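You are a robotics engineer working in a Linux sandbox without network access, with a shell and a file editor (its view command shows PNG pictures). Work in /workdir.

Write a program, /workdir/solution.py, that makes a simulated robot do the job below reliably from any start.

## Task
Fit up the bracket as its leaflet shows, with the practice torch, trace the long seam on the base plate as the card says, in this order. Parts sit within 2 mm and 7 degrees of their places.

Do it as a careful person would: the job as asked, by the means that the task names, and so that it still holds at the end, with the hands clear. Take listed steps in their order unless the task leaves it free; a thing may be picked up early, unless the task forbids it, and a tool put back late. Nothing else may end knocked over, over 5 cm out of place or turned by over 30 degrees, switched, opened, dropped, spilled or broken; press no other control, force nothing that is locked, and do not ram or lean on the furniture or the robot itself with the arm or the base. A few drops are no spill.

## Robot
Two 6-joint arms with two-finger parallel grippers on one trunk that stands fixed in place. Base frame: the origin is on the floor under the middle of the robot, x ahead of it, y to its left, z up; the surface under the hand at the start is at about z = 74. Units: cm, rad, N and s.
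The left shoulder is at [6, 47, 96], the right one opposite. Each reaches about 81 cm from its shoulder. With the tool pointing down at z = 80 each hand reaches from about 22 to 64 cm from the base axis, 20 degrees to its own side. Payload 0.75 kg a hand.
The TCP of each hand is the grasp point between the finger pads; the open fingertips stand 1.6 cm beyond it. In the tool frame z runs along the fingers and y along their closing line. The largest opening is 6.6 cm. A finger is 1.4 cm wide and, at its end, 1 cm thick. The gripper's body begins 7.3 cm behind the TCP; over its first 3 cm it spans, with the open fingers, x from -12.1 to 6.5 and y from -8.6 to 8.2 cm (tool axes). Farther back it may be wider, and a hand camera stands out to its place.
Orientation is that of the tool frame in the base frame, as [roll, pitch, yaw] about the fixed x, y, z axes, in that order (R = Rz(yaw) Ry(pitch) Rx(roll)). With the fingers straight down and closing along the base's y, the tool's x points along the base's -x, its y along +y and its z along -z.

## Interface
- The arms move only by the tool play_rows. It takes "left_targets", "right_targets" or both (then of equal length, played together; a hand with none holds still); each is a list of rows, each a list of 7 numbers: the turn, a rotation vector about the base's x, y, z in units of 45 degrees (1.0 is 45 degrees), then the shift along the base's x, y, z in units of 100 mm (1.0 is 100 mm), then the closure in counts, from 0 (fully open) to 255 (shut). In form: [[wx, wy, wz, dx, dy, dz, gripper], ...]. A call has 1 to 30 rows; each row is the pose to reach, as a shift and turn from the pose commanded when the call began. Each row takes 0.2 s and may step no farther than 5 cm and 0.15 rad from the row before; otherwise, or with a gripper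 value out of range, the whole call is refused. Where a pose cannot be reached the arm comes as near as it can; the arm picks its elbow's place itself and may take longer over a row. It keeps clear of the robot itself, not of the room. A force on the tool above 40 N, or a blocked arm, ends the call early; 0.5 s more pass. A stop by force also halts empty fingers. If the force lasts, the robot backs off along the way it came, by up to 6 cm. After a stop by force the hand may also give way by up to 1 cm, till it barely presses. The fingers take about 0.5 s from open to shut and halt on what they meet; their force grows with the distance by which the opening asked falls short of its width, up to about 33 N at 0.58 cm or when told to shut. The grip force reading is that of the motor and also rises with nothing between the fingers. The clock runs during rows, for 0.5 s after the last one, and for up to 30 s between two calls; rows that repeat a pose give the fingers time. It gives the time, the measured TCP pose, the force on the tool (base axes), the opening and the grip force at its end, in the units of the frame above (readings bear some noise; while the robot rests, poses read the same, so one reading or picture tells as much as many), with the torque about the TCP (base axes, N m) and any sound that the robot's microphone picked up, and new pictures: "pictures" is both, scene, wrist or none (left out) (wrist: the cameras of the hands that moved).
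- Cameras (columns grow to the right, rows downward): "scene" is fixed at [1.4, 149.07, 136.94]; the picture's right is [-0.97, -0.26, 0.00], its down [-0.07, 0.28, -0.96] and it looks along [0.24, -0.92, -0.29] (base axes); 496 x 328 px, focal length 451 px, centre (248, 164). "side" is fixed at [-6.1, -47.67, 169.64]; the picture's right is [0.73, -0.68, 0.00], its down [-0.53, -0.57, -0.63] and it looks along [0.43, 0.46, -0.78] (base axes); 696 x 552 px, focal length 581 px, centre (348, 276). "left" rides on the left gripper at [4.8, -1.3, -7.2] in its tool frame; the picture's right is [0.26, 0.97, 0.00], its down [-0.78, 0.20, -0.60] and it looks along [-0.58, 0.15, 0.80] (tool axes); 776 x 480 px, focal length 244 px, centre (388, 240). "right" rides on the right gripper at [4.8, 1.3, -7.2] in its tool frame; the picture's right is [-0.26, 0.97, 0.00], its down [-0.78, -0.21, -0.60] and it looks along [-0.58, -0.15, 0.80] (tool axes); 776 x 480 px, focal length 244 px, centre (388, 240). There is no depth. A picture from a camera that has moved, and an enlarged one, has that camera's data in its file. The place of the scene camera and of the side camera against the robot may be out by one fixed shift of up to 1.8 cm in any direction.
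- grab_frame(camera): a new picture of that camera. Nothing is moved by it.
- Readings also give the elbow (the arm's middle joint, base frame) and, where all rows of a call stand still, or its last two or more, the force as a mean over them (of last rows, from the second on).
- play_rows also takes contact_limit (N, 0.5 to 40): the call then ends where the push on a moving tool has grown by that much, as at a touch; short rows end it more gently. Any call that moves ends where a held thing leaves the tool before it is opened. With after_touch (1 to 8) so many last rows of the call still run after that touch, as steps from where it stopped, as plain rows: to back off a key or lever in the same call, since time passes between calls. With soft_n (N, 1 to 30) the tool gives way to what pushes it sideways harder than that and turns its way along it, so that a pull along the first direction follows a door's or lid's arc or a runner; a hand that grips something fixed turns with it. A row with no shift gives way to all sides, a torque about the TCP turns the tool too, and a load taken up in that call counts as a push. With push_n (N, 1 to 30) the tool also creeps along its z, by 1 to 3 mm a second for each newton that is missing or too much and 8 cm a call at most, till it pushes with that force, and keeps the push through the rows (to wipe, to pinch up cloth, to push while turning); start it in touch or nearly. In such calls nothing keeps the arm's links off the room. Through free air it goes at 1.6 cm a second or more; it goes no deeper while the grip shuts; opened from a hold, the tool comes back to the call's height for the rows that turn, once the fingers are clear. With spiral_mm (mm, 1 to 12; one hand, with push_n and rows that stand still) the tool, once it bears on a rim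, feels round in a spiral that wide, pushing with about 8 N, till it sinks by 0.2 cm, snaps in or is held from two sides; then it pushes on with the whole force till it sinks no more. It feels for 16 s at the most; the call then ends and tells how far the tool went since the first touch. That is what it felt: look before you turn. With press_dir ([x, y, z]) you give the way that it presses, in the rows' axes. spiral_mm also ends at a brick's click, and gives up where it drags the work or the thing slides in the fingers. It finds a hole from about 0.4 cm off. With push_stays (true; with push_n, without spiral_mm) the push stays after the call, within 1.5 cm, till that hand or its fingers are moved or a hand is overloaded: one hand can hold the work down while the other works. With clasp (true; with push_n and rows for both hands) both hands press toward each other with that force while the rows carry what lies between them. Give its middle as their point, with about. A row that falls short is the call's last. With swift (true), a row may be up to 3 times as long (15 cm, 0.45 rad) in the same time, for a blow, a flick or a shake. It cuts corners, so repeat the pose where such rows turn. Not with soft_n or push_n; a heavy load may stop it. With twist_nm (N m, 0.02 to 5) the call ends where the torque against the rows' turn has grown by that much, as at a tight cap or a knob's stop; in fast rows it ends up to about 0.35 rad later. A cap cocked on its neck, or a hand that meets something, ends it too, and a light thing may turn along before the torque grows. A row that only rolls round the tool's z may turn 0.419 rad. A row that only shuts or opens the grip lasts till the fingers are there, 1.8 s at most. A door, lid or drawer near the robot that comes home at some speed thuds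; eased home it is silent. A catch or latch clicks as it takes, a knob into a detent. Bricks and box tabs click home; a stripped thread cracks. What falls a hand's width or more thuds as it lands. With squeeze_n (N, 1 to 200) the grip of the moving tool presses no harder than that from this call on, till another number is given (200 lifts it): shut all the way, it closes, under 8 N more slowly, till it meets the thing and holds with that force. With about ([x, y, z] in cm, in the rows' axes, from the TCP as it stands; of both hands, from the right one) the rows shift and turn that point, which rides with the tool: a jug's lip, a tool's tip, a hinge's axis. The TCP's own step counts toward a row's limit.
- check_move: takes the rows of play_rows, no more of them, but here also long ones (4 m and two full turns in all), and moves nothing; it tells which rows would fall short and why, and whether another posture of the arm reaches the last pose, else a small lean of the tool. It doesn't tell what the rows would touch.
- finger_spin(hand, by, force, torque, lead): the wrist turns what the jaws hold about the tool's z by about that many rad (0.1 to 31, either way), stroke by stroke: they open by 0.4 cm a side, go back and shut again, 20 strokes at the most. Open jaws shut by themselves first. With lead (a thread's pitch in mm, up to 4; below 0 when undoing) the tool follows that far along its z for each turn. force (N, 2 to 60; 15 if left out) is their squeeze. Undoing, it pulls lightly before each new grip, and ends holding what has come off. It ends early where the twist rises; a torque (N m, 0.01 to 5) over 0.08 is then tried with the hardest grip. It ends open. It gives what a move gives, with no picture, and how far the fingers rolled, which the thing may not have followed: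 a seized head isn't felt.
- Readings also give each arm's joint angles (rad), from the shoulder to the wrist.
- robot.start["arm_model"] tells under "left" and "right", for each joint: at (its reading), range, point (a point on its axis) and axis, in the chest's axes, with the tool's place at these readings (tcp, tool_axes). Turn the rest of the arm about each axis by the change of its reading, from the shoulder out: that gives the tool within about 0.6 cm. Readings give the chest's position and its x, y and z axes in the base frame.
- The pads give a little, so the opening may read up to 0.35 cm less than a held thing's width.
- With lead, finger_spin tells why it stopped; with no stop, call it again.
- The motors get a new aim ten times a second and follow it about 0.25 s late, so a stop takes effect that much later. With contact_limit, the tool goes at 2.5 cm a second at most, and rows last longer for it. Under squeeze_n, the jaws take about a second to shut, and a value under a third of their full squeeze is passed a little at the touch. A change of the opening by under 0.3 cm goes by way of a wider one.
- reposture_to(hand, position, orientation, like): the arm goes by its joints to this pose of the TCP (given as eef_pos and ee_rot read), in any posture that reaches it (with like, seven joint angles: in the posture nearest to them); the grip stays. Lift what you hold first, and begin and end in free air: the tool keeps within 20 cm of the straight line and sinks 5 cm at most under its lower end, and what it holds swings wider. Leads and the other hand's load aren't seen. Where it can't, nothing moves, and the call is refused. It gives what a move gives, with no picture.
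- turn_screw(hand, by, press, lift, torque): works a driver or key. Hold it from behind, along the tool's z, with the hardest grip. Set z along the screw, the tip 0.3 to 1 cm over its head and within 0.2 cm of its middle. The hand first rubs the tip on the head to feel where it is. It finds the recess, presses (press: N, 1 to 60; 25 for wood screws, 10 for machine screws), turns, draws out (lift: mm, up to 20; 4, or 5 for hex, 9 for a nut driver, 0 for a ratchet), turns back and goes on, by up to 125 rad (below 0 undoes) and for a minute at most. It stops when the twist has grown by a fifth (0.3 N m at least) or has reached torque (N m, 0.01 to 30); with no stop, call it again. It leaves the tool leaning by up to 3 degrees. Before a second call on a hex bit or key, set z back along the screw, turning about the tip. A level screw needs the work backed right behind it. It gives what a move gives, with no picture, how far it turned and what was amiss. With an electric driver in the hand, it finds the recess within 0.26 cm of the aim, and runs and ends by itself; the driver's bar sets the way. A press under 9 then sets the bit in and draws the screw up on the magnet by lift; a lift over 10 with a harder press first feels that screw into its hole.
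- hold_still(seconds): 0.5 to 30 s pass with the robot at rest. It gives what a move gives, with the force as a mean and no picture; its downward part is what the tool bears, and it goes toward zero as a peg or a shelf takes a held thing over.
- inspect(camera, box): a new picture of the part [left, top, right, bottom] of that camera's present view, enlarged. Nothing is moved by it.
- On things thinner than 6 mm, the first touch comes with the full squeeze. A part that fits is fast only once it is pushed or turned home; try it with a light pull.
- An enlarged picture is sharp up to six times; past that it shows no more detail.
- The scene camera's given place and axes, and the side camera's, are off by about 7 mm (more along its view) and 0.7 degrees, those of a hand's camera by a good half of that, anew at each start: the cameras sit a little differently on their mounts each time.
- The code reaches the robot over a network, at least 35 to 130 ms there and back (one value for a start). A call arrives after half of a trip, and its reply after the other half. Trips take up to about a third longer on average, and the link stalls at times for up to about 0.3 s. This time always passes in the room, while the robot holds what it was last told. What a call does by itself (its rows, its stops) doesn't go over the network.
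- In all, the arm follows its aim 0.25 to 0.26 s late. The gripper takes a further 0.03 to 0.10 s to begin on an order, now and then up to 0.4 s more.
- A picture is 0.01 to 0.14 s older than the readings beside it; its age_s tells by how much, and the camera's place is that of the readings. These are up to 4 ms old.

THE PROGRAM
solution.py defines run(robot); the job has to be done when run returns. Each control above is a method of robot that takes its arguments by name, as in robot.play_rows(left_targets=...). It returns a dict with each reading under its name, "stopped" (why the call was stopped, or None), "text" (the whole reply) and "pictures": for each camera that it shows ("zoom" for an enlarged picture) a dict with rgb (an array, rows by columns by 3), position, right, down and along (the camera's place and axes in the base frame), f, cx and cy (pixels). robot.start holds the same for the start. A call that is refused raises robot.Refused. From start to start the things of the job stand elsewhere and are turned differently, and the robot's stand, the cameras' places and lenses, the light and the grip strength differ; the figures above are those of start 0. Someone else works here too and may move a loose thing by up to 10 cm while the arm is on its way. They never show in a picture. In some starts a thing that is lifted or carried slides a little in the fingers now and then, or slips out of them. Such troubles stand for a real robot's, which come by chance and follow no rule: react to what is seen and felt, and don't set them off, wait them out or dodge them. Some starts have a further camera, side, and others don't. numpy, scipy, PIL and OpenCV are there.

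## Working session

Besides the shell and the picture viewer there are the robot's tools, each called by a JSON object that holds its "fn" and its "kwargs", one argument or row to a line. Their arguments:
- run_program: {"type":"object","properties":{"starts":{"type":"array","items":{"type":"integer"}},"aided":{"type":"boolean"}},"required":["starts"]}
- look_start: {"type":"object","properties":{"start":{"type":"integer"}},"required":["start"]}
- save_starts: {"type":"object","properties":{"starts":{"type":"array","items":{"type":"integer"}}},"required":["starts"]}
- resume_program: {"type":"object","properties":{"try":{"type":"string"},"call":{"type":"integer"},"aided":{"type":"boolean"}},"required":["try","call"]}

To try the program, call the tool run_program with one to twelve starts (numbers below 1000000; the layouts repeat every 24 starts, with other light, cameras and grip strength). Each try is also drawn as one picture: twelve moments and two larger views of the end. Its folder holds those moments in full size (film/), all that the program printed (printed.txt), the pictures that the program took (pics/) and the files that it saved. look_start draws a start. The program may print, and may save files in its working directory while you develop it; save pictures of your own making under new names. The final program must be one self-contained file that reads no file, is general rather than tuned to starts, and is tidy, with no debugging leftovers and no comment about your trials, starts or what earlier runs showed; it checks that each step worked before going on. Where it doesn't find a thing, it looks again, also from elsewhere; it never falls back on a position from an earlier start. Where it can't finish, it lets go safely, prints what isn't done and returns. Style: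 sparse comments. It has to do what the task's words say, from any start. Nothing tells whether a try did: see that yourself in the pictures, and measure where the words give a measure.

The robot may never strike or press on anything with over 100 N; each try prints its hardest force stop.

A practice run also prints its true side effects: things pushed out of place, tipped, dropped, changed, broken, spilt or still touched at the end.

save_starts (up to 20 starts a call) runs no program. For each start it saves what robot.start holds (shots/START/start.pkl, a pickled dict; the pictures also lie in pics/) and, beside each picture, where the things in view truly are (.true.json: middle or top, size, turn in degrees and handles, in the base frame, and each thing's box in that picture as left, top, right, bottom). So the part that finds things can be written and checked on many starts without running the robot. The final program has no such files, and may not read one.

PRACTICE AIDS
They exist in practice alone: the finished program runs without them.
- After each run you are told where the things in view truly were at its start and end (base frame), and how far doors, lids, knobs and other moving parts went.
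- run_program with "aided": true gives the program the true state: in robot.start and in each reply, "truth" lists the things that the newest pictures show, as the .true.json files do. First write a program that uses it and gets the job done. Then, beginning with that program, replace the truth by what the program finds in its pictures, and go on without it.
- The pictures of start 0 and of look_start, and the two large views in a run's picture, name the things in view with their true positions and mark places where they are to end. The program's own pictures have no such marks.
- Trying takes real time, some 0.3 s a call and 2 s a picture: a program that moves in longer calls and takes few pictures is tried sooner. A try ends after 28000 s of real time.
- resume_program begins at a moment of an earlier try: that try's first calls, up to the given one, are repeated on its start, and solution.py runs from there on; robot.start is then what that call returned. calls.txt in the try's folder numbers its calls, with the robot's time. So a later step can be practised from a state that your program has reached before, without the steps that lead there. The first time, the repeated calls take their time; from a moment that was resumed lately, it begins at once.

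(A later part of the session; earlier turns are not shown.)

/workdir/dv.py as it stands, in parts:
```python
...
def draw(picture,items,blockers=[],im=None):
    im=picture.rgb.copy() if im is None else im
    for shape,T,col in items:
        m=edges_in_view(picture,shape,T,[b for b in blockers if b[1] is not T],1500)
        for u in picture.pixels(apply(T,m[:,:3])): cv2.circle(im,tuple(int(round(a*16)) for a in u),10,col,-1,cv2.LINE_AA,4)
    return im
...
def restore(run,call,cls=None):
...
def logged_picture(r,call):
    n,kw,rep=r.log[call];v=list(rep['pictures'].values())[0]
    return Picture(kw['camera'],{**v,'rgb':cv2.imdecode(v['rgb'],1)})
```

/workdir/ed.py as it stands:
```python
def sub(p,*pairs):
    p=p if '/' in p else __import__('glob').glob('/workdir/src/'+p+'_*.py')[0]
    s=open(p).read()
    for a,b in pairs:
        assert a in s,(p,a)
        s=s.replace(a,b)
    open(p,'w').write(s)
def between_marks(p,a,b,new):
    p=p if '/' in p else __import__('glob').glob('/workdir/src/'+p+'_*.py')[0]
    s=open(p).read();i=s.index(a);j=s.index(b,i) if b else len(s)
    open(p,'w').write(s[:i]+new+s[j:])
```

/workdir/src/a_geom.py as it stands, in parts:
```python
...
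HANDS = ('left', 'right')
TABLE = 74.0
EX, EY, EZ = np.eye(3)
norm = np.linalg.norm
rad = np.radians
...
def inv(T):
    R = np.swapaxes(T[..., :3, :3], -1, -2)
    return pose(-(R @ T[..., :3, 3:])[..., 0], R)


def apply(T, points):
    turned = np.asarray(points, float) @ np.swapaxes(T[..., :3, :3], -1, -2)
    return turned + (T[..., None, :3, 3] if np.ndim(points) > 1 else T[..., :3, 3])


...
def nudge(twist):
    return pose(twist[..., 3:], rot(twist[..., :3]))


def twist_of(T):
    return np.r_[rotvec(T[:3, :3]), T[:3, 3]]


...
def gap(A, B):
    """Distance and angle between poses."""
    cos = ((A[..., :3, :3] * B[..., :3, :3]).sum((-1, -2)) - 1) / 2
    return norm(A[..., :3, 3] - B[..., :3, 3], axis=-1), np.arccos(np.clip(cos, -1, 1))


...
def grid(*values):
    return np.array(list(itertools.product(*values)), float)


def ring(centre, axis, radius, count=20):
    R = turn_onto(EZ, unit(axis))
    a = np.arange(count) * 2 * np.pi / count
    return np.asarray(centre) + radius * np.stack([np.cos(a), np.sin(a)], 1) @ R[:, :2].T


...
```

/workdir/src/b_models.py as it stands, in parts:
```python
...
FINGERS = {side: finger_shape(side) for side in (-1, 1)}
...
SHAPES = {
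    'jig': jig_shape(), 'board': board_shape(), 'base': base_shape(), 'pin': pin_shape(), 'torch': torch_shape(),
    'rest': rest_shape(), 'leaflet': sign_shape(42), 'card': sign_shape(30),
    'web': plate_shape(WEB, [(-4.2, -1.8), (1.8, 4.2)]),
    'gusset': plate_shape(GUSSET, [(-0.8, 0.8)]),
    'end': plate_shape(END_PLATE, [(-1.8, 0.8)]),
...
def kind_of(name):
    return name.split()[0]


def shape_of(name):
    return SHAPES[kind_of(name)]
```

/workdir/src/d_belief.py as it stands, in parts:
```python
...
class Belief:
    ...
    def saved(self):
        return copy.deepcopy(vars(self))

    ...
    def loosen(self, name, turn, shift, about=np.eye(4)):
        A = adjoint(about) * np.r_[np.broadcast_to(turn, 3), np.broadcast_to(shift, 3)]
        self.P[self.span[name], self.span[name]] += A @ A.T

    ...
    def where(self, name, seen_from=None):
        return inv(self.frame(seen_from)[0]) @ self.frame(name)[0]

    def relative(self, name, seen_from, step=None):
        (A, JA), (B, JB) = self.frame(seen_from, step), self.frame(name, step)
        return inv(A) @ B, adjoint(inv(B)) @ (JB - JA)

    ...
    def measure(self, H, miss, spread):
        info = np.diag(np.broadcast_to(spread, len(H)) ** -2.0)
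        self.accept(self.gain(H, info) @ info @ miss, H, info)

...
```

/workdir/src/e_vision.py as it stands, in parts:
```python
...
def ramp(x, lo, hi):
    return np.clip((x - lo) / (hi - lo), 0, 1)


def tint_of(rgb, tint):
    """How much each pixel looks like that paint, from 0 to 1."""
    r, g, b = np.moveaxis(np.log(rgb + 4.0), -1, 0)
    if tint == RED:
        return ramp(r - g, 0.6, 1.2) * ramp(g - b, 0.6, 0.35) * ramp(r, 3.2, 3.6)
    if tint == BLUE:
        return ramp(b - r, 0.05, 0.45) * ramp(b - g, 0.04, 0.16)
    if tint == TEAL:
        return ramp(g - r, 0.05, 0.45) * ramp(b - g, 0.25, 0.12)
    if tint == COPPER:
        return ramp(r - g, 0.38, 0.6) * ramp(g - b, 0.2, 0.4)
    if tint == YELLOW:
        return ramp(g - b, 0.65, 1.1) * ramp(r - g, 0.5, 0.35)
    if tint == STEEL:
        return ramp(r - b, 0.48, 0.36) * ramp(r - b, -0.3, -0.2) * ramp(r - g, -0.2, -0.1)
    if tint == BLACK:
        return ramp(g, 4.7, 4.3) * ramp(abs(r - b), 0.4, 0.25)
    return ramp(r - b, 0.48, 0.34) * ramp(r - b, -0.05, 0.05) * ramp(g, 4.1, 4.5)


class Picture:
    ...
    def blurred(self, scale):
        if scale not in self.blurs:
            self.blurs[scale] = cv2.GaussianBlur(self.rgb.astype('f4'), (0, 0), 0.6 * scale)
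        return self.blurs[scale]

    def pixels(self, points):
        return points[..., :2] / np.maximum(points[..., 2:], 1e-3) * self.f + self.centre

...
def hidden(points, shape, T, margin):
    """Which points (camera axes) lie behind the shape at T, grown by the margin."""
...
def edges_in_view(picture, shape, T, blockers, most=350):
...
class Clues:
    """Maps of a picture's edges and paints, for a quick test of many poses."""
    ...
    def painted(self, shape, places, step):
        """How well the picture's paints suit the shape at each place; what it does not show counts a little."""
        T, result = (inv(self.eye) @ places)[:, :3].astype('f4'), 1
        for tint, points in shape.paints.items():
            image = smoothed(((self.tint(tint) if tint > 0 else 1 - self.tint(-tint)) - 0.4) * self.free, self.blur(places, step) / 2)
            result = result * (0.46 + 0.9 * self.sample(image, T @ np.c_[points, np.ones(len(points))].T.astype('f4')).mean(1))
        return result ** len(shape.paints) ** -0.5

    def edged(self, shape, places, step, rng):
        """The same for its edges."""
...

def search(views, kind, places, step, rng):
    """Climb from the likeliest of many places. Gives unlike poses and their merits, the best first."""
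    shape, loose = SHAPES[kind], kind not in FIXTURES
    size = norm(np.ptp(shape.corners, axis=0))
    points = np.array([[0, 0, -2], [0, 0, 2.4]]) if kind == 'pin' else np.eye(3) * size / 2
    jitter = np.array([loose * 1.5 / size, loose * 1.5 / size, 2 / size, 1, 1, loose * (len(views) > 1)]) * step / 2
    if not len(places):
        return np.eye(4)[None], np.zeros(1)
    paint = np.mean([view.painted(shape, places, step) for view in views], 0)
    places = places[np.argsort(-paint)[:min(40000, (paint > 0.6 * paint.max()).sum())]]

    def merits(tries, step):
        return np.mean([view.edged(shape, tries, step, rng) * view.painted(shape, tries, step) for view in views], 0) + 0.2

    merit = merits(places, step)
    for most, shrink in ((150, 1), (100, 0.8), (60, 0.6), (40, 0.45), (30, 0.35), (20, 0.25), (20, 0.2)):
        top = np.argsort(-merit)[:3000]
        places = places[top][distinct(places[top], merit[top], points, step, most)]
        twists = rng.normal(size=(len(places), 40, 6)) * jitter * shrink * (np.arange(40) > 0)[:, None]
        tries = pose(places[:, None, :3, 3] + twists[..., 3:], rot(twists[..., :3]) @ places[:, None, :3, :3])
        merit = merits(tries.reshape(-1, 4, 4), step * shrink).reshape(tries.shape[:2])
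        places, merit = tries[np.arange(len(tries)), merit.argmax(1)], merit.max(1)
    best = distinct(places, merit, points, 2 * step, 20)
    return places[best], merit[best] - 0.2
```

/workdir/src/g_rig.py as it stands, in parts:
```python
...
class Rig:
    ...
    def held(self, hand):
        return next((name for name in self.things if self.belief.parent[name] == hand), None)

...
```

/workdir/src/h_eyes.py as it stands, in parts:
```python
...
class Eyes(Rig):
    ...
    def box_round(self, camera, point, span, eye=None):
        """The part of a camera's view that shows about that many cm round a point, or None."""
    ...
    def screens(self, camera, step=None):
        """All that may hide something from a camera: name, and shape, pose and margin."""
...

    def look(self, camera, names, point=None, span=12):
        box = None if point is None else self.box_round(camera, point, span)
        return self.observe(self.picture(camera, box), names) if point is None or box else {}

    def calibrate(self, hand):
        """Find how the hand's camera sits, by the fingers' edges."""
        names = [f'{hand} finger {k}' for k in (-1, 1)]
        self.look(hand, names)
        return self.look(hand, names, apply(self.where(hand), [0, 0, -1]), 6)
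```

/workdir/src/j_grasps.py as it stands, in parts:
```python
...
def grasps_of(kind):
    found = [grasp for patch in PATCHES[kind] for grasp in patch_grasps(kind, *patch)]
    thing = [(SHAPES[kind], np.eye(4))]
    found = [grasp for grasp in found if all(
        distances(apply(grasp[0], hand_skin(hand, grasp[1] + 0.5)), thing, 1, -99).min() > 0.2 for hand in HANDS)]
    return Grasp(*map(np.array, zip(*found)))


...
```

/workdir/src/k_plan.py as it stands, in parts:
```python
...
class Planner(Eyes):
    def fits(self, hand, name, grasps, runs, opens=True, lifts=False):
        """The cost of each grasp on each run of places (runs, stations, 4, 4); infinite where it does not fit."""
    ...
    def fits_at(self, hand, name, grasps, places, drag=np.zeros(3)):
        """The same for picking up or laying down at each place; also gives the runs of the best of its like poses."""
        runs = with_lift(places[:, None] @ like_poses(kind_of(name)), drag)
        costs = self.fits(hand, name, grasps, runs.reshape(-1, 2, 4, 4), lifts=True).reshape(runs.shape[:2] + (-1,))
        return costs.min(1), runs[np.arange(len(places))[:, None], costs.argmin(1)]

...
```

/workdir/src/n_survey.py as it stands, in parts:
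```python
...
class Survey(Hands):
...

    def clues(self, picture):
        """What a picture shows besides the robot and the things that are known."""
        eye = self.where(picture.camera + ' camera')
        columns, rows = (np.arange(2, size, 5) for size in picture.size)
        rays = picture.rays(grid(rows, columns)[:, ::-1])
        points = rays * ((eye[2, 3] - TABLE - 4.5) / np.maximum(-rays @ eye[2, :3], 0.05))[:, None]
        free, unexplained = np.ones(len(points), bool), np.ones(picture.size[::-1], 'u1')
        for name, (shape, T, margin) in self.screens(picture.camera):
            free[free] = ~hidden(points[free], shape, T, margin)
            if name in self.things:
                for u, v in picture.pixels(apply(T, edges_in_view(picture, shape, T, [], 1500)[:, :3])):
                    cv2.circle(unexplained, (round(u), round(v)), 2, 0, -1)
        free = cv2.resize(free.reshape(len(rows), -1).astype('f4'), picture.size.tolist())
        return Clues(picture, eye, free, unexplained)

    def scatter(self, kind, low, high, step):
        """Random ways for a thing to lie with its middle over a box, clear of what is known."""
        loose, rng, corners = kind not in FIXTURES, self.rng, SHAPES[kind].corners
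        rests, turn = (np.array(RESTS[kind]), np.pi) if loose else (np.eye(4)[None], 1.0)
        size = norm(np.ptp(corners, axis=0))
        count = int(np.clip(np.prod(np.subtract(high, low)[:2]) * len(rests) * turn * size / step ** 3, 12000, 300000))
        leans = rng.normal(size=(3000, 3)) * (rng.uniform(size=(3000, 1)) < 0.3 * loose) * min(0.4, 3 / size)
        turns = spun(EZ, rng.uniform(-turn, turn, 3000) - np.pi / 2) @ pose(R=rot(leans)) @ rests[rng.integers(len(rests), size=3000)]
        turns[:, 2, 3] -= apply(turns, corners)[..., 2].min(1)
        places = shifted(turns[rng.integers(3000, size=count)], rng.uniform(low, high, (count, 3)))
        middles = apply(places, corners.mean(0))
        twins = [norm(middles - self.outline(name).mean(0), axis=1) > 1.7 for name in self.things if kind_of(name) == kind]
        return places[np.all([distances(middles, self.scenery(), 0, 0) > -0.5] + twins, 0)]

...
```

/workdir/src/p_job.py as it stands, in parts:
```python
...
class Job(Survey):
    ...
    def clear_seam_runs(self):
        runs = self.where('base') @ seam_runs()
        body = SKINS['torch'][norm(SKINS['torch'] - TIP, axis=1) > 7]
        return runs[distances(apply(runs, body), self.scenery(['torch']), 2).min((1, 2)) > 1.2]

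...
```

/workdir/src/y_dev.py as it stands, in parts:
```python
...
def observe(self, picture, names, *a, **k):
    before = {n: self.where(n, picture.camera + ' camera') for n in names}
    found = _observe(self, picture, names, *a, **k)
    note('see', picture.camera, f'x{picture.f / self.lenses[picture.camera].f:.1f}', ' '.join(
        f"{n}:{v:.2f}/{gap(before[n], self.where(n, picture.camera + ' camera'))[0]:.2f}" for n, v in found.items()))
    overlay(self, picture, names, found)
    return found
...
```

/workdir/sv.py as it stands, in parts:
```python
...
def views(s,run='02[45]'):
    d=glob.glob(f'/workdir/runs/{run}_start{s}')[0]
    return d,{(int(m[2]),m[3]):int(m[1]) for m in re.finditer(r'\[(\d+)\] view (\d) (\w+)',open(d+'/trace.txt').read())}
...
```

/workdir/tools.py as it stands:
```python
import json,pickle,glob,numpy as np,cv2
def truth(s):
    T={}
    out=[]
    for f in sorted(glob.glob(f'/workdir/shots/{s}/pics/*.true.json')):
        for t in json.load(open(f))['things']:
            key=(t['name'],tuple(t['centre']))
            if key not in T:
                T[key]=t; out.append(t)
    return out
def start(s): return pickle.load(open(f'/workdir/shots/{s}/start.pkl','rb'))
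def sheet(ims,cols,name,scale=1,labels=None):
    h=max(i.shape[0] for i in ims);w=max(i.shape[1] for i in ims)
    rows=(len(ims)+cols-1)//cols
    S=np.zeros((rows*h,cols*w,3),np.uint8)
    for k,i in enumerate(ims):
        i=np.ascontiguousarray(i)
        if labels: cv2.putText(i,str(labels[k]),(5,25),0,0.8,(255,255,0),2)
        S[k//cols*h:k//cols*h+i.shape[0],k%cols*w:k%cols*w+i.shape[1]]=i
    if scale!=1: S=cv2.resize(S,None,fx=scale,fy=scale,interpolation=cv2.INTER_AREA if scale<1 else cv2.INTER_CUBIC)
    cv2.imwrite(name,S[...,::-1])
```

```bash
cd /workdir; python3 - <<'E'
from tools import *
fs=[]
for s,lo,hi in((3,190,190),(8,210,210),(11,124,124),(6,60,68)):
    fs+=[f for f in sorted(glob.glob(f'runs/027_start{s}/o*.jpg')) if lo<=int(f.split('/')[-1][1:5])<=hi]
print(fs)
sheet([cv2.imread(f)[...,::-1] for f in fs][:9],3,'/tmp/a.png',0.7)
E
sed -n "/^\[48\] STEP/,/TROUBLE/p" runs/027_start6/trace.txt | sed -E 's/(jig|card|leaflet|board|rest|torch|web|end|gusset|pin .):[0-9./]+ ?//g' | tail -16 | head -11| cut -c1-130; grep -E 'plan web' runs/027_start4/trace.txt | head -2
```

```text
['runs/027_start3/o0190_left.jpg', 'runs/027_start8/o0210_right.jpg', 'runs/027_start11/o0124_right.jpg', 'runs/027_start6/o0064_left.jpg', 'runs/027_start6/o0065_right.jpg', 'runs/027_start6/o0067_right.jpg', 'runs/027_start6/o0068_left.jpg']
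[57] grip left 0.0 -> 5.81 F[ 1.  -1.3  1.2] 
[58] slide left miss [ 0.14 -0.13  0.27] F[ 1.9 -0.9 -6.6]  
[59] see left x1.0 base:0.89/0.05 
[59] plan base 4.7 pass right w5.8 c2.4 z[-0.71  0.   -0.71] p[2.58 0.   0.46] (2.6s)
[60] travel left [31.01  6.41 89.54] tilt 38 q[-0.75  0.45  1.65 -0.78  1.1  -1.79] 
[61] grip right 6.6 -> 6.59 F[0.6 1.  0.2] 
[63] travel right [30.68 -1.03 91.15] tilt 58 q[0.85 0.37 1.98 1.71 0.65 1.42] 
[64] see left x1.0 base:0.88/0.23
[65] see right x1.0 base:0.43/0.00 
[66] slide right miss [ 0.26 -0.12  0.08] F[ 1.7 -0.9  0.9]  
[67] see right x1.0 base:0.15/0.00 
[202] plan web 5.6 pick left w0.5 c1.7 z[ 0.71  0.   -0.71] p[-2.58  0.    5.48] (3.4s)
[215] plan web 3.4 pass right w0.5 c1.4 z[-0.5   0.   -0.87] p[1.31 0.   5.17] (1.9s)
```

View /tmp/a.png

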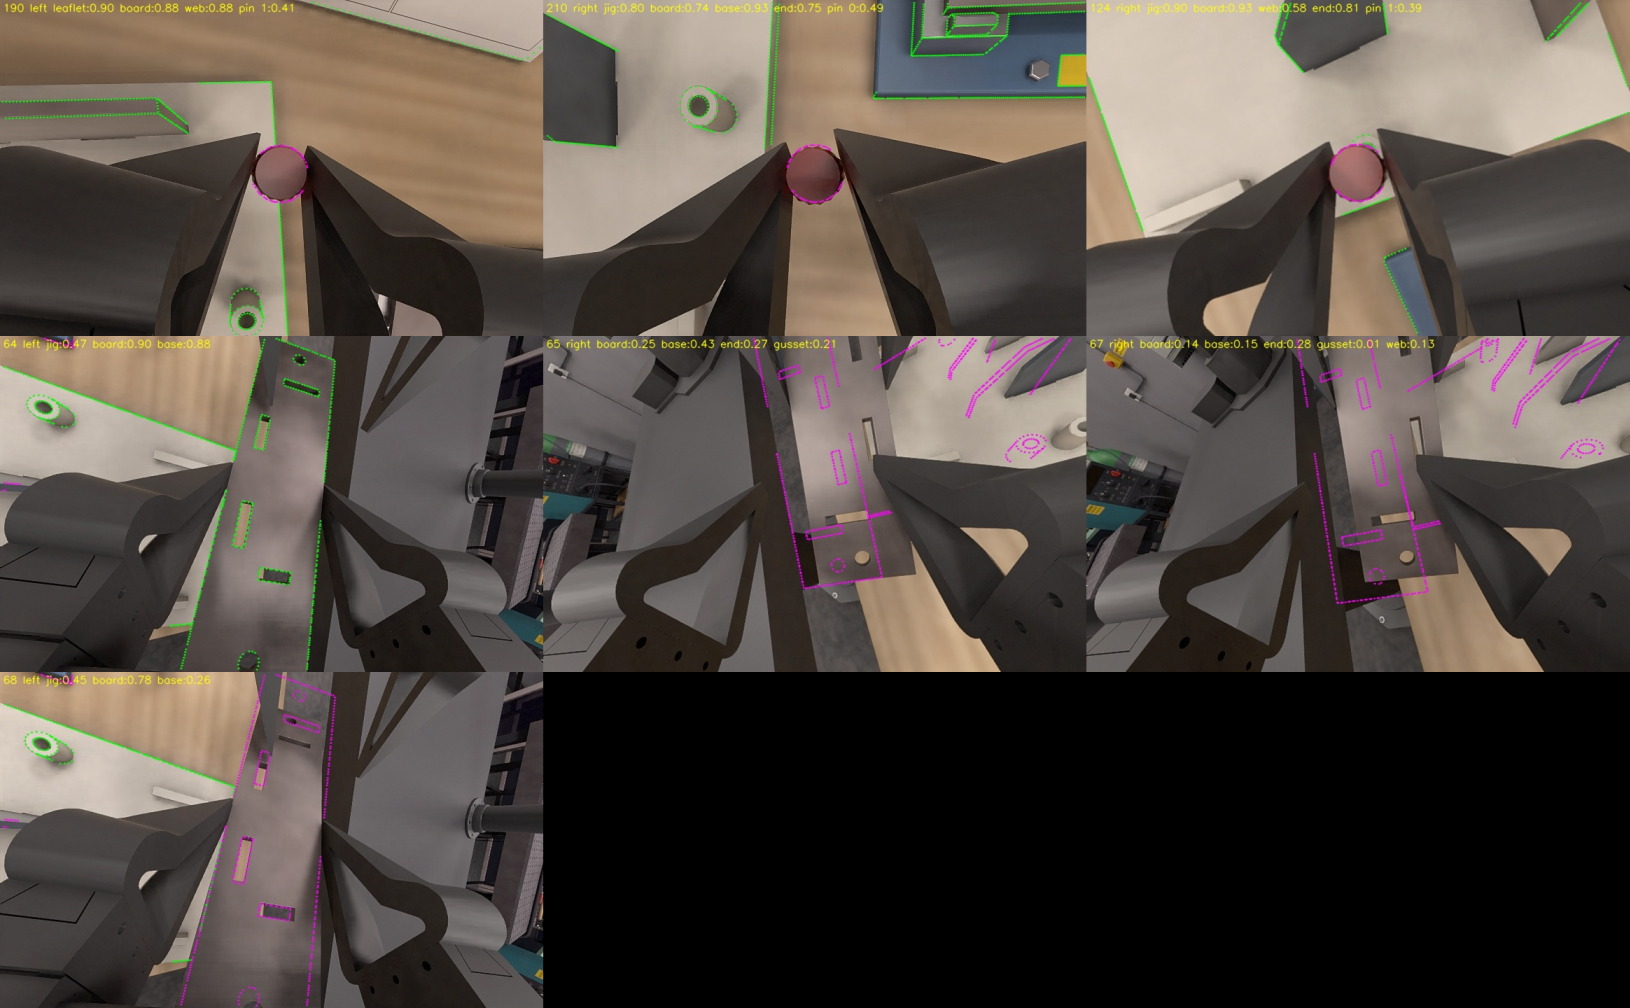

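```bash
cd /workdir; cat > /tmp/t.py <<'E'
import sys;sys.path.insert(0,'/workdir')
from dv import *
for run,c in(('027_start3$',190),('027_start8$',210),('027_start11$',124)):
    r=restore(run,c);P=logged_picture(r,c);n=r.held(P.camera)
    uv=P.pixels(apply(r.where(n,P.camera+' camera'),ring([0,0,2.4],EZ,0.6,6))).astype(int)
    l=np.log(P.blurred(1)[uv[:,1],uv[:,0]]+4);print(l[:,0]-2*l[:,1]+l[:,2],l[:,0]-l[:,1])
l=np.log(P.blurred(1)+4);print(np.percentile((l[...,0]-2*l[...,1]+l[...,2])[l[...,0]>3.4],[1,50,90,98]))
r=restore('027_start6$',65);P=logged_picture(r,65)
print('cam spread',np.sqrt(np.diag(r.belief.P[r.belief.span['right'],r.belief.span['right']]))*[57,57,57,1,1,1])
A=r.where('right');r.belief.loosen('right',0.04,0.6);print(r.observe(P,r.things),twist_of(inv(A)@r.where('right'))*[57,57,57,1,1,1])
l=np.log(P.blurred(1)+4);print(np.percentile((l[...,0]-2*l[...,1]+l[...,2])[l[...,0]>3.4],[1,50,90,98,99.5]))
for run,c,n in(('027_start4$',263,'web'),('027_start3$',391,'torch')):
    r=restore(run,c);g=grasps_of(n);print(n,r.where(n)[:3],len(g.pose))
    for h in HANDS:
        cs=r.fits_at(h,n,g,r.where(n)[None])[0][0];print(h,'pick',np.isfinite(cs).sum(),cs.min())
        if n=='torch':
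            runs=r.clear_seam_runs();cs=r.fits(h,n,g,runs,False);print(h,len(runs),'seam',np.isfinite(cs.min(0)).sum(),cs.min())
E
python3 /tmp/t.py
```

```text
[0.33 0.52 0.43 0.45 0.37 0.3 ] [0.41 0.54 0.51 0.51 0.42 0.37]
[0.59 0.82 0.49 0.64 0.62 0.66] [0.63 0.88 0.52 0.7  0.68 0.72]
[0.44 0.53 0.52 0.53 0.47 0.44] [0.49 0.56 0.54 0.59 0.52 0.49]
[-0.07 -0.01  0.07  0.18]
cam spread [2.5  2.17 1.82 0.6  0.66 0.41]
{'board': np.float64(0.2606774751389259), 'base': np.float64(0.4310666798814677), 'end': np.float64(0.2475227047986988), 'gusset': np.float64(0.18096150915011405)} [0. 0. 0. 0. 0. 0.]
[-0.09  0.05  0.09  0.14  0.21]
web [[ -0.06   0.    -1.    45.46]
 [  1.    -0.    -0.06 -20.29]
 [ -0.    -1.    -0.    73.81]] 536
left pick 0 inf
right pick 0 inf
torch [[  0.01   0.02   1.    45.25]
 [ -0.    -1.     0.02 -33.91]
 [  1.    -0.    -0.01  75.4 ]] 193
left pick 0 inf
left 72 seam 116 0.0
right pick 0 inf
right 72 seam 138 0.0
```

```bash
cd /workdir; cat > /tmp/t.py <<'E'
import sys;sys.path.insert(0,'/workdir')
from dv import *
k=[57,57,57,1,1,1]
r=restore('027_start6$',65);P=logged_picture(r,65)
a=r.arms['right'];print(a.q,a.angles,'believed err',twist_of(inv(a.pose)@r.where('right'))*k)
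print('given vs believed cam',twist_of(inv(P.given)@r.where('right camera'))*k)
print(r.belief.values['right errors'].reshape(6,6))
S=r.belief.saved()
for t,s in((0.08,0.6),(0.15,1),(0.15,2)):
    r.belief.restore(S);r.belief.loosen('right',t,s);f=r.observe(P,r.things);print({n:round(v,2) for n,v in f.items()},twist_of(inv(a.pose)@r.where('right'))*k)
for c in range(60,73):
    n,kw,rep=r.log[c]
    if 'right_eef_pos' in rep: print(c,n,rep['right_joint angles'],rep['right_contact_force'],rep['right_ft_torque'],rep['right_width'])
E
python3 /tmp/t.py; grep -E 'see right' runs/027_start6/trace.txt | head -14 | cut -c1-150
```

```text
[0.85 0.37 1.98 1.72 0.65 1.42] [0.845, 0.368, 0.0, 1.977, 1.714, 0.649, 1.421] believed err [ 0.5  -2.91 -6.69  0.38  0.05  0.23]
given vs believed cam [-2.94  4.19 -5.15 -0.94 -0.75 -0.36]
[[ 0.09  0.3  -0.17 -1.31 -0.26 -0.47]
 [ 0.    0.14 -0.05 -0.6  -0.19  0.  ]
 [ 0.    0.    0.   -0.94 -0.19  0.05]
 [ 0.39  0.04  0.04 -1.08 -0.14 -0.62]
 [-0.61 -1.35  0.49  0.53  0.57  0.65]
 [ 0.75 -0.78 -1.09 -0.28 -0.18  0.04]]
{'board': np.float64(0.23), 'base': np.float64(0.43), 'end': np.float64(0.29), 'gusset': np.float64(0.12)} [ 0.5  -2.91 -6.69  0.38  0.05  0.23]
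{'leaflet': np.float64(0.12), 'board': np.float64(0.26), 'base': np.float64(0.48), 'web': np.float64(0.11), 'end': np.float64(0.01), 'gusset': np.float64(0.03), 'pin 0': np.float64(0.01), 'pin 1': np.float64(0.0), 'torch': np.float64(0.01)} [ 0.5  -2.91 -6.69  0.38  0.05  0.23]
{'leaflet': np.float64(0.18), 'board': np.float64(0.12), 'base': np.float64(0.12), 'web': np.float64(0.01), 'end': np.float64(0.03), 'gusset': np.float64(0.04), 'torch': np.float64(0.01), 'pin 0': np.float64(0.01), 'pin 1': np.float64(0.12)} [ 0.5  -2.91 -6.69  0.38  0.05  0.23]
60 play_rows [1.182, -0.195, 0.0, 1.569, -0.298, 1.548, 0.674] [0.9, -0.1, 0.9] [0.03, -0.01, -0.01] 6.59
61 play_rows [1.182, -0.195, 0.0, 1.569, -0.298, 1.548, 0.674] [0.6, 1.0, 0.2] [-0.01, -0.02, -0.02] 6.59
62 play_rows [0.958, 0.18, 0.0, 1.84, 1.033, 0.955, 1.166] [0.4, -0.2, 1.6] [-0.04, 0.05, 0.08] 6.59
63 play_rows [0.845, 0.368, 0.0, 1.977, 1.714, 0.649, 1.421] [0.1, 1.0, 0.7] [0.07, -0.01, 0.07] 6.59
66 play_rows [0.855, 0.41, 0.0, 2.039, 2.014, 0.705, 1.126] [1.7, -0.9, 0.9] [0.08, -0.05, -0.01] 6.59
69 play_rows [0.857, 0.41, 0.0, 2.039, 2.0, 0.71, 1.138] [-0.2, 0.5, 0.2] [0.0, -0.03, 0.01] 6.59
70 play_rows [0.86, 0.41, 0.0, 2.042, 2.016, 0.71, 1.127] [1.2, 0.6, -0.7] [-0.02, -0.05, -0.01] 6.59
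71 play_rows [0.901, 0.49, 0.0, 1.958, 2.063, 0.667, 1.122] [0.4, -9.4, 3.2] [-0.13, -0.08, -0.21] 6.59
72 play_rows [0.86, 0.433, 0.0, 2.03, 2.037, 0.73, 1.089] [1.1, 1.5, -0.7] [0.03, -0.01, -0.02] 6.59
[7] see right x1.0 right finger -1:0.83/0.43 right finger 1:0.90/0.44
[8] see right x2.7 right finger -1:0.88/0.01 right finger 1:0.87/0.01
[17] see right x2.6 jig:0.85/4.19
[17] see right x1.0 jig:0.73/0.02
[20] see right x2.5 card:0.88/0.38
[23] see right x3.0 leaflet:0.80/0.56
[26] see right x2.6 board:0.74/0.11
[31] see right x2.9 base:0.78/0.02
[31] see right x2.9 base:0.55/0.02
[31] see right x2.9 base:0.60/0.02
[31] see right x2.9 base:0.62/0.02
[34] see right x5.9 web:0.78/0.01
[37] see right x6.0 end:0.78/0.12
[37] see right x6.0 end:0.31/0.00
```

```bash
cd /workdir; cat > /tmp/t.py <<'E'
import sys;sys.path.insert(0,'/workdir')
from dv import *
k=[57,57,57,1,1,1]
r=restore('027_start6$',65);P=logged_picture(r,65)
a=r.arms['right'];S=r.belief.saved()
for tw in grid((0,-8,8),(0,),(0,8,-8,16)):
    r.belief.restore(S);r.belief.local['right']=r.belief.local['right']@nudge(np.r_[rad(tw),0,0,0]);r.belief.loosen('right',0.04,0.6);f=r.observe(P,['base','board','end','gusset'])
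    if max(f.values())>0.6: print(tw,{n:round(float(v),2) for n,v in f.items()},twist_of(inv(a.pose)@r.where('right'))*k)
r.belief.restore(S)
cv2.imwrite('/tmp/a.png',np.hstack([P.rgb,draw(P,[(shape_of(n),r.where(n,'right camera'),(255,0,255)) for n in('base','board','end')]+[(FINGERS[j][0],r.where(f'right finger {j}','right camera'),(0,255,0)) for j in(-1,1)])])[...,::-1])
E
python3 /tmp/t.py
```

```text
[0. 0. 8.] {'base': 0.3, 'board': 0.84, 'end': 0.74, 'gusset': 0.32} [ 3.17 -6.37 -7.09 -0.93 -1.37  0.84]
[8. 0. 0.] {'base': 0.43, 'board': 0.3, 'end': 0.64, 'gusset': 0.23} [ 5.54 -5.48 -7.67 -0.51 -0.81 -0.44]
[8. 0. 8.] {'base': 0.31, 'board': 0.3, 'end': 0.77, 'gusset': 0.22} [ 3.56 -7.39 -6.05 -0.18 -1.94  0.02]
```

View /tmp/a.png

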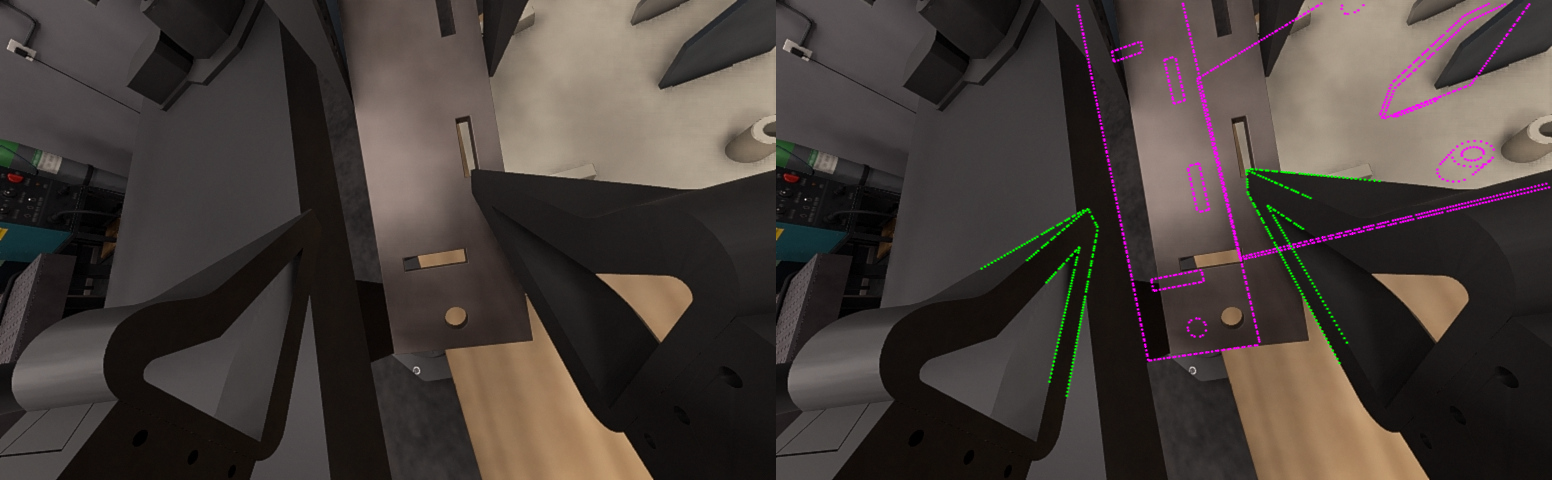

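```bash
cd /workdir; cat > /tmp/t.py <<'E'
import sys,time;sys.path.insert(0,'/workdir')
from dv import *
k=[57,57,57,1,1,1]
r=restore('027_start6$',65);P=logged_picture(r,65)
a=r.arms['right'];S=r.belief.saved()
for t,s in((0,0),(0.03,0.6),(0.05,1)):
  for n in('board','base','end'):
    o=[];t0=time.time()
    for rep in range(6):
        r.belief.restore(S);r.belief.loosen('right',t,s)
        if rep:
            L=np.linalg.cholesky(r.belief.P[r.belief.span['right'],r.belief.span['right']]);r.belief.local['right']=r.belief.local['right']@nudge(L@r.rng.normal(size=6))
        f=r.observe(P,[n]);o.append(round(float(f.get(n,0)),2))
    print(t,n,o,round(time.time()-t0,1))
E
python3 /tmp/t.py
```

```text
0 board [0.12, 0.15, 0.75, 0.16, 0.12, 0.1] 1.1
0 base [0.43, 0.42, 0.3, 0.85, 0.43, 0.28] 1.3
0 end [0.27, 0.05, 0.75, 0.23, 0.09, 0.07] 0.8
0.03 board [0.09, 0.81, 0.22, 0.26, 0.72, 0.11] 1.1
0.03 base [0.42, 0.44, 0.43, 0.54, 0.53, 0.88] 1.3
0.03 end [0.05, 0.09, 0.05, 0.09, 0.04, 0.24] 1.0
0.05 board [0.08, 0.29, 0.17, 0.18, 0.47, 0.54] 1.2
0.05 base [0.42, 0.52, 0.87, 0.49, 0.27, 0.38] 1.5
0.05 end [0.04, 0.05, 0.03, 0.18, 0.0, 0.81] 0.9
```

```bash
cd /workdir; python3 - <<'E'
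from ed import *
sub('e',("""        return ramp(r - g, 0.6, 1.2) * ramp(g - b, 0.6, 0.35) * ramp(r, 3.2, 3.6)
""","""        return ramp(r - 2 * g + b, 0.2, 0.6) * ramp(r - g, 0.25, 0.5) * ramp(r, 3.2, 3.6)
"""),
("def search(views, kind, places, step, rng):","def search(views, kind, places, step, rng, jitter=None):"),
("""    jitter = np.array([loose * 1.5 / size, loose * 1.5 / size, 2 / size, 1, 1, loose * (len(views) > 1)]) * step / 2
""","""    if jitter is None:
        jitter = np.diag([loose * 1.5 / size, loose * 1.5 / size, 2 / size, 1, 1, loose * (len(views) > 1)]) * step / 2
"""),
("rng.normal(size=(len(places), 40, 6)) * jitter * shrink","rng.normal(size=(len(places), 40, 6)) @ jitter.T * shrink"))
between_marks('n',"    def clues(self, picture):","    def scatter(","")
between_marks('h',"    def look(self, camera","    def calibrate(",'''    def clues(self, picture, name=None):
        """What a picture shows besides the robot and the things that are known: of the named one, or on the table."""
        eye = self.where(picture.camera + ' camera')
        columns, rows = (np.arange(2, size, 5) for size in picture.size)
        rays = picture.rays(grid(rows, columns)[:, ::-1])
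        if name:
            points = rays * apply(inv(eye) @ self.where(name), shape_of(name).corners)[:, 2].clip(6).mean()
        else:
            points = rays * ((eye[2, 3] - TABLE - 4.5) / np.maximum(-rays @ eye[2, :3], 0.05))[:, None]
        free, unexplained = np.ones(len(points), bool), np.ones(picture.size[::-1], 'u1')
        for screen, (shape, T, margin) in self.screens(picture.camera):
            if not (name and screen in self.things):
                free[free] = ~hidden(points[free], shape, T, margin)
            if not name and screen in self.things:
                for u, v in picture.pixels(apply(T, edges_in_view(picture, shape, T, [], 1500)[:, :3])):
                    cv2.circle(unexplained, (round(u), round(v)), 2, 0, -1)
        free = cv2.resize(free.reshape(len(rows), -1).astype('f4'), picture.size.tolist())
        return Clues(picture, eye, free, unexplained)

    def refind(self, picture, name):
        """Search a picture for a thing, all over where the belief allows it. Gives the shares if that is borne out."""
        before, clues, T = self.belief.saved(), self.clues(picture, name), self.where(name)
        H = self.belief.relative(name, picture.camera + ' camera')[1]
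        root = np.linalg.cholesky(H @ self.belief.P @ H.T + 1e-8 * np.eye(6))
        places = T @ nudge(self.rng.normal(size=(20000, 6)) @ root.T * 1.3)
        marks = shape_of(name).marks[::20, :3]
        near = marks[np.argsort(norm(apply(T, marks) - clues.eye[:3, 3], axis=1))[:len(marks) // 2]]
        step = 0.35 * norm(apply(places[:200], near) - apply(T, near), axis=-1).mean()
        jitter = block_diag(T[:3, :3], T[:3, :3]) @ root / 4
        best = 0.62, {}, before
        for place in search([clues], kind_of(name), places, step, self.rng, jitter)[0][:3]:
            self.belief.measure(H, twist_of(inv(T) @ place), np.repeat([0.002, 0.02], 3))
            self.belief.P = before['P'].copy()
            self.belief.measure(H, np.zeros(6), norm(root, axis=1) / 4)
            found = self.observe(picture, self.things)
            if found.get(name, 0) > best[0]:
                best = found[name], found, self.belief.saved()
            self.belief.restore(before)
        self.belief.restore(best[2])
        return best[1]

    def look(self, camera, names, point=None, span=12, sought=None):
        """Fit things to a new picture. Where a hand's camera has lost its bearings, or misses the one sought, search it."""
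        box = None if point is None else self.box_round(camera, point, span)
        if point is not None and not box:
            return {}
        picture = self.picture(camera, box)
        found = self.observe(picture, names)
        outside = {name: share for name, share in found.items() if self.belief.parent[name] != camera}
        if camera in HANDS and max(outside.values(), default=1) < 0.6:
            for name in sorted((name for name in outside if kind_of(name) != 'pin'), key=outside.get)[:-4:-1]:
                before = self.belief.saved()
                self.belief.loosen(camera, 0.02, 0.4)
                if again := self.refind(picture, name):
                    return again
                self.belief.restore(before)
        if sought and found.get(sought, 1) < 0.6:
            return self.refind(picture, sought) or found
        return found

''')
E
cat > /tmp/t.py <<'E'
import sys,time;sys.path.insert(0,'/workdir')
from dv import *
k=[57,57,57,1,1,1]
for c in (65,67):
  r=restore('027_start6$',c);P=logged_picture(r,c)
  a=r.arms['right'];S=r.belief.saved()
  for n in('board','base','end'):
    o=[];t0=time.time()
    for rep in range(4):
        r.belief.restore(S);r.belief.loosen('right',0.02,0.4)
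        f=r.refind(P,n);o.append({m:round(float(v),2) for m,v in f.items() if m in('base','board')})
    print(n,o,round(time.time()-t0,1))
E
python3 /tmp/t.py
```

```text
board [{}, {}, {}, {}] 10.2
base [{}, {}, {}, {}] 11.0
end [{'board': 0.2, 'base': 0.23}, {'board': 0.28, 'base': 0.2}, {'board': 0.25, 'base': 0.35}, {'board': 0.12, 'base': 0.16}] 10.0
board [{}, {}, {}, {}] 15.2
base [{}, {}, {}, {}] 9.6
end [{'board': 0.49, 'base': 0.09}, {'board': 0.24, 'base': 0.37}, {'board': 0.38, 'base': 0.38}, {'board': 0.06, 'base': 0.15}] 11.8
```

```bash
cd /workdir; cat > /tmp/t.py <<'E'
import sys,time;sys.path.insert(0,'/workdir')
from dv import *
import dv
k=[57,57,57,1,1,1]
r=restore('027_start6$',65);P=logged_picture(r,65);S=r.belief.saved()
truth={}
for n in('base','board'):
  for rep in range(40):
    r.belief.restore(S);L=np.linalg.cholesky(r.belief.P[r.belief.span['right'],r.belief.span['right']]);r.belief.local['right']=r.belief.local['right']@nudge(L@r.rng.normal(size=6))
    if r.observe(P,[n]).get(n,0)>0.78: truth[n]=r.where(n,'right camera');break
r.belief.restore(S)
_s=search
def s2(views,kind,places,step,rng,jitter=None):
    v=views[0];Tt=v.eye@truth[kind];sh=SHAPES[kind]
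    res,m=_s(views,kind,places,step,rng,jitter)
    print(kind,'step',step,'true',[(v.edged(sh,Tt[None],step*f,rng),v.painted(sh,Tt[None],step*f)) for f in(1,.5,.2)],'found',m[:4],[np.round(gap(x,Tt),2) for x in res[:3]])
    print(' prior miss',twist_of(inv(Tt)@r.where(kind))*k,'jit',norm(jitter,axis=1)*k, 'edged',v.edged(sh,res[:3],step*.2,rng))
    return res,m
dv.search=s2
for n in truth:
    r.belief.restore(S);r.belief.loosen('right',0.02,0.4);r.refind(P,n)
E
python3 /tmp/t.py
```

```text
base step 0.5369687940198797 true [(array([0.59], dtype=float32), array([0.75], dtype=float32)), (array([0.56], dtype=float32), array([0.75], dtype=float32)), (array([0.61], dtype=float32), array([0.74], dtype=float32))] found [0.56 0.52 0.52 0.5 ] [array([3.95, 0.17]), array([3.82, 0.2 ]), array([3.6 , 0.17])]
 prior miss [-0.42 -2.6   2.94  1.01 -2.21 -2.34] jit [0.65 0.62 0.59 0.23 0.18 0.17] edged [0.53 0.49 0.48]
board step 0.8017167074546065 true [(array([0.3], dtype=float32), array([0.37], dtype=float32)), (array([0.27], dtype=float32), array([0.36], dtype=float32)), (array([0.27], dtype=float32), array([0.36], dtype=float32))] found [0.15 0.14 0.14 0.14] [array([6.17, 0.18]), array([3.82, 0.15]), array([3.81, 0.17])]
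 prior miss [-1.39 -2.34  1.14 -0.18 -2.71 -1.65] jit [0.65 0.61 0.59 0.35 0.36 0.28] edged [0.25 0.29 0.28]
```

```bash
cd /workdir; cat > /tmp/t.py <<'E'
import sys,time;sys.path.insert(0,'/workdir')
from dv import *
k=np.array([57,57,57,1,1,1])
run=sys.argv[1]
r=restore(run+'$',65);S=pickle.load(open(f'runs/{run}/states.pkl','rb'));last={}
for c in sorted(S):
    s=S[c]
    if r.log[c][0] not in('inspect','grab_frame') and r.log[c-1][0] in('inspect','grab_frame') or (c+1<len(r.log) and r.log[c][0] in('inspect','grab_frame') and r.log[c+1][0]=='play_rows' and 0):
        pass
    if r.log[c][0] in('inspect','grab_frame') and c<int(sys.argv[2]):
        r.belief.__dict__.update(s['belief']);h='right';a=s['arms'][h]
        if h in last and abs(last[h]-a['q']).max()<0.04 and not(c+1<len(r.log) and r.log[c+1][0]=='play_rows'): continue
        last[h]=a['q']
        E=inv(a['pose'])@r.where(h)
        print(c,r.log[c][1]['camera'][0],a['q'],'err',(twist_of(E)*k).round(1),'world',(r.where(h)-a['pose'])[:3,3].round(1),r.where('jig')[:2,3].round(1) if 'jig' in s['things'] else '')
E
python3 /tmp/t.py 027_start6 215 | awk 'NR%2==0' | cut -c1-150
```

```text
7 r [ 1.18 -0.2   1.57 -0.3   1.56  0.66] err [0. 0. 0. 0. 0. 0.] world [0. 0. 0.] 
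48 s [ 1.18 -0.19  1.57 -0.3   1.55  0.67] err [ 4.3 -4.4 -5.1 -1.2 -0.1 -0.2] world [1.  0.5 0.7] [ 51.7 -19.2]
54 l [ 1.18 -0.2   1.57 -0.3   1.55  0.67] err [ 4.2 -4.5 -5.1 -1.2 -0.2 -0.2] world [1.  0.3 0.7] [ 51.7 -19.3]
64 l [0.85 0.37 1.98 1.72 0.65 1.42] err [ 0.5 -2.9 -6.7  0.4  0.   0.2] world [0.2 0.4 0.2] [ 51.7 -19.3]
67 r [0.86 0.41 2.04 2.01 0.7  1.13] err [ 1.1 -3.  -6.7  0.3  0.   0.3] world [0.2 0.4 0.2] [ 51.7 -19.3]
82 s [ 1.14 -0.2   1.57 -0.18  1.57  0.71] err [ 4.3 -4.5 -5.1 -1.1 -0.3  0. ] world [1.1 0.2 0.3] [ 51.7 -19.3]
118 l [0.84 0.36 1.99 1.72 0.65 1.42] err [ 1.2 -3.4 -6.7  0.2  0.1  0.8] world [ 0.2  0.7 -0.3] [ 52.1 -18.2]
123 r [0.87 0.44 2.15 2.41 0.79 0.8 ] err [ 5.3 -4.8 -7.  -0.6 -1.8  1.8] world [-1.6  2.  -0.4] [ 52.2 -18.3]
133 r [0.89 0.53 2.02 2.41 0.76 0.84] err [ 5.  -4.9 -7.9 -1.6 -2.5  1.7] world [-2.7  2.  -0.9] [ 52.2 -18.3]
143 r [0.23 0.65 1.58 0.94 0.86 1.34] err [ 1.9 -5.5 -8.7  0.3 -1.2  2.2] world [-0.9  1.8 -1.5] [ 52.1 -18.3]
149 r [0.24 0.7  1.58 0.98 0.83 1.29] err [ 2.4 -5.3 -9.3  0.2 -1.2  2. ] world [-1.   1.6 -1.4] [ 52.1 -18.3]
161 l [0.24 0.73 1.59 1.   0.8  1.26] err [ 2.7 -5.1 -9.5  0.2 -1.3  2. ] world [-1.1  1.7 -1.4] [ 52.  -18.3]
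166 l [0.19 0.65 1.63 0.96 0.86 1.27] err [ 2.6 -5.1 -9.1  0.2 -1.3  2. ] world [-1.   1.6 -1.4] [ 52.  -18.2]
175 r [ 0.68  0.61  1.56  0.43  0.93 -1.49] err [-0.3  5.9 -9.  -0.7 -0.1  1.2] world [-0.2  1.  -0.9] [ 52.  -18.2]
183 r [ 0.22  0.56  1.51  0.44  1.03 -1.43] err [ 0.2  5.9 -8.6 -0.6  0.3  1.3] world [-0.2  1.1 -1. ] [ 52.  -18.3]
189 r [ 0.22  0.61  1.52  0.45  0.98 -1.44] err [ 0.4  5.9 -8.9 -0.7  0.4  1.2] world [-0.3  1.1 -0.8] [ 51.9 -18.3]
200 r [ 0.23  0.65  1.53  0.45  0.93 -1.46] err [ 0.3  5.7 -9.1 -0.7  0.4  1.2] world [-0.3  1.1 -0.8] [ 51.9 -18.3]
205 r [ 0.21  0.57  1.52  0.43  1.03 -1.45] err [ 0.4  6.1 -8.7 -0.6  0.3  1.1] world [-0.2  1.  -0.8] [ 51.9 -18.3]
212 r [ 0.74  0.78  1.23  0.18  0.6  -0.06] err [  2.7   0.3 -10.5  -0.6   1.7   0.9] world [-0.4  1.9 -0.3] [ 51.9 -18.3]
```

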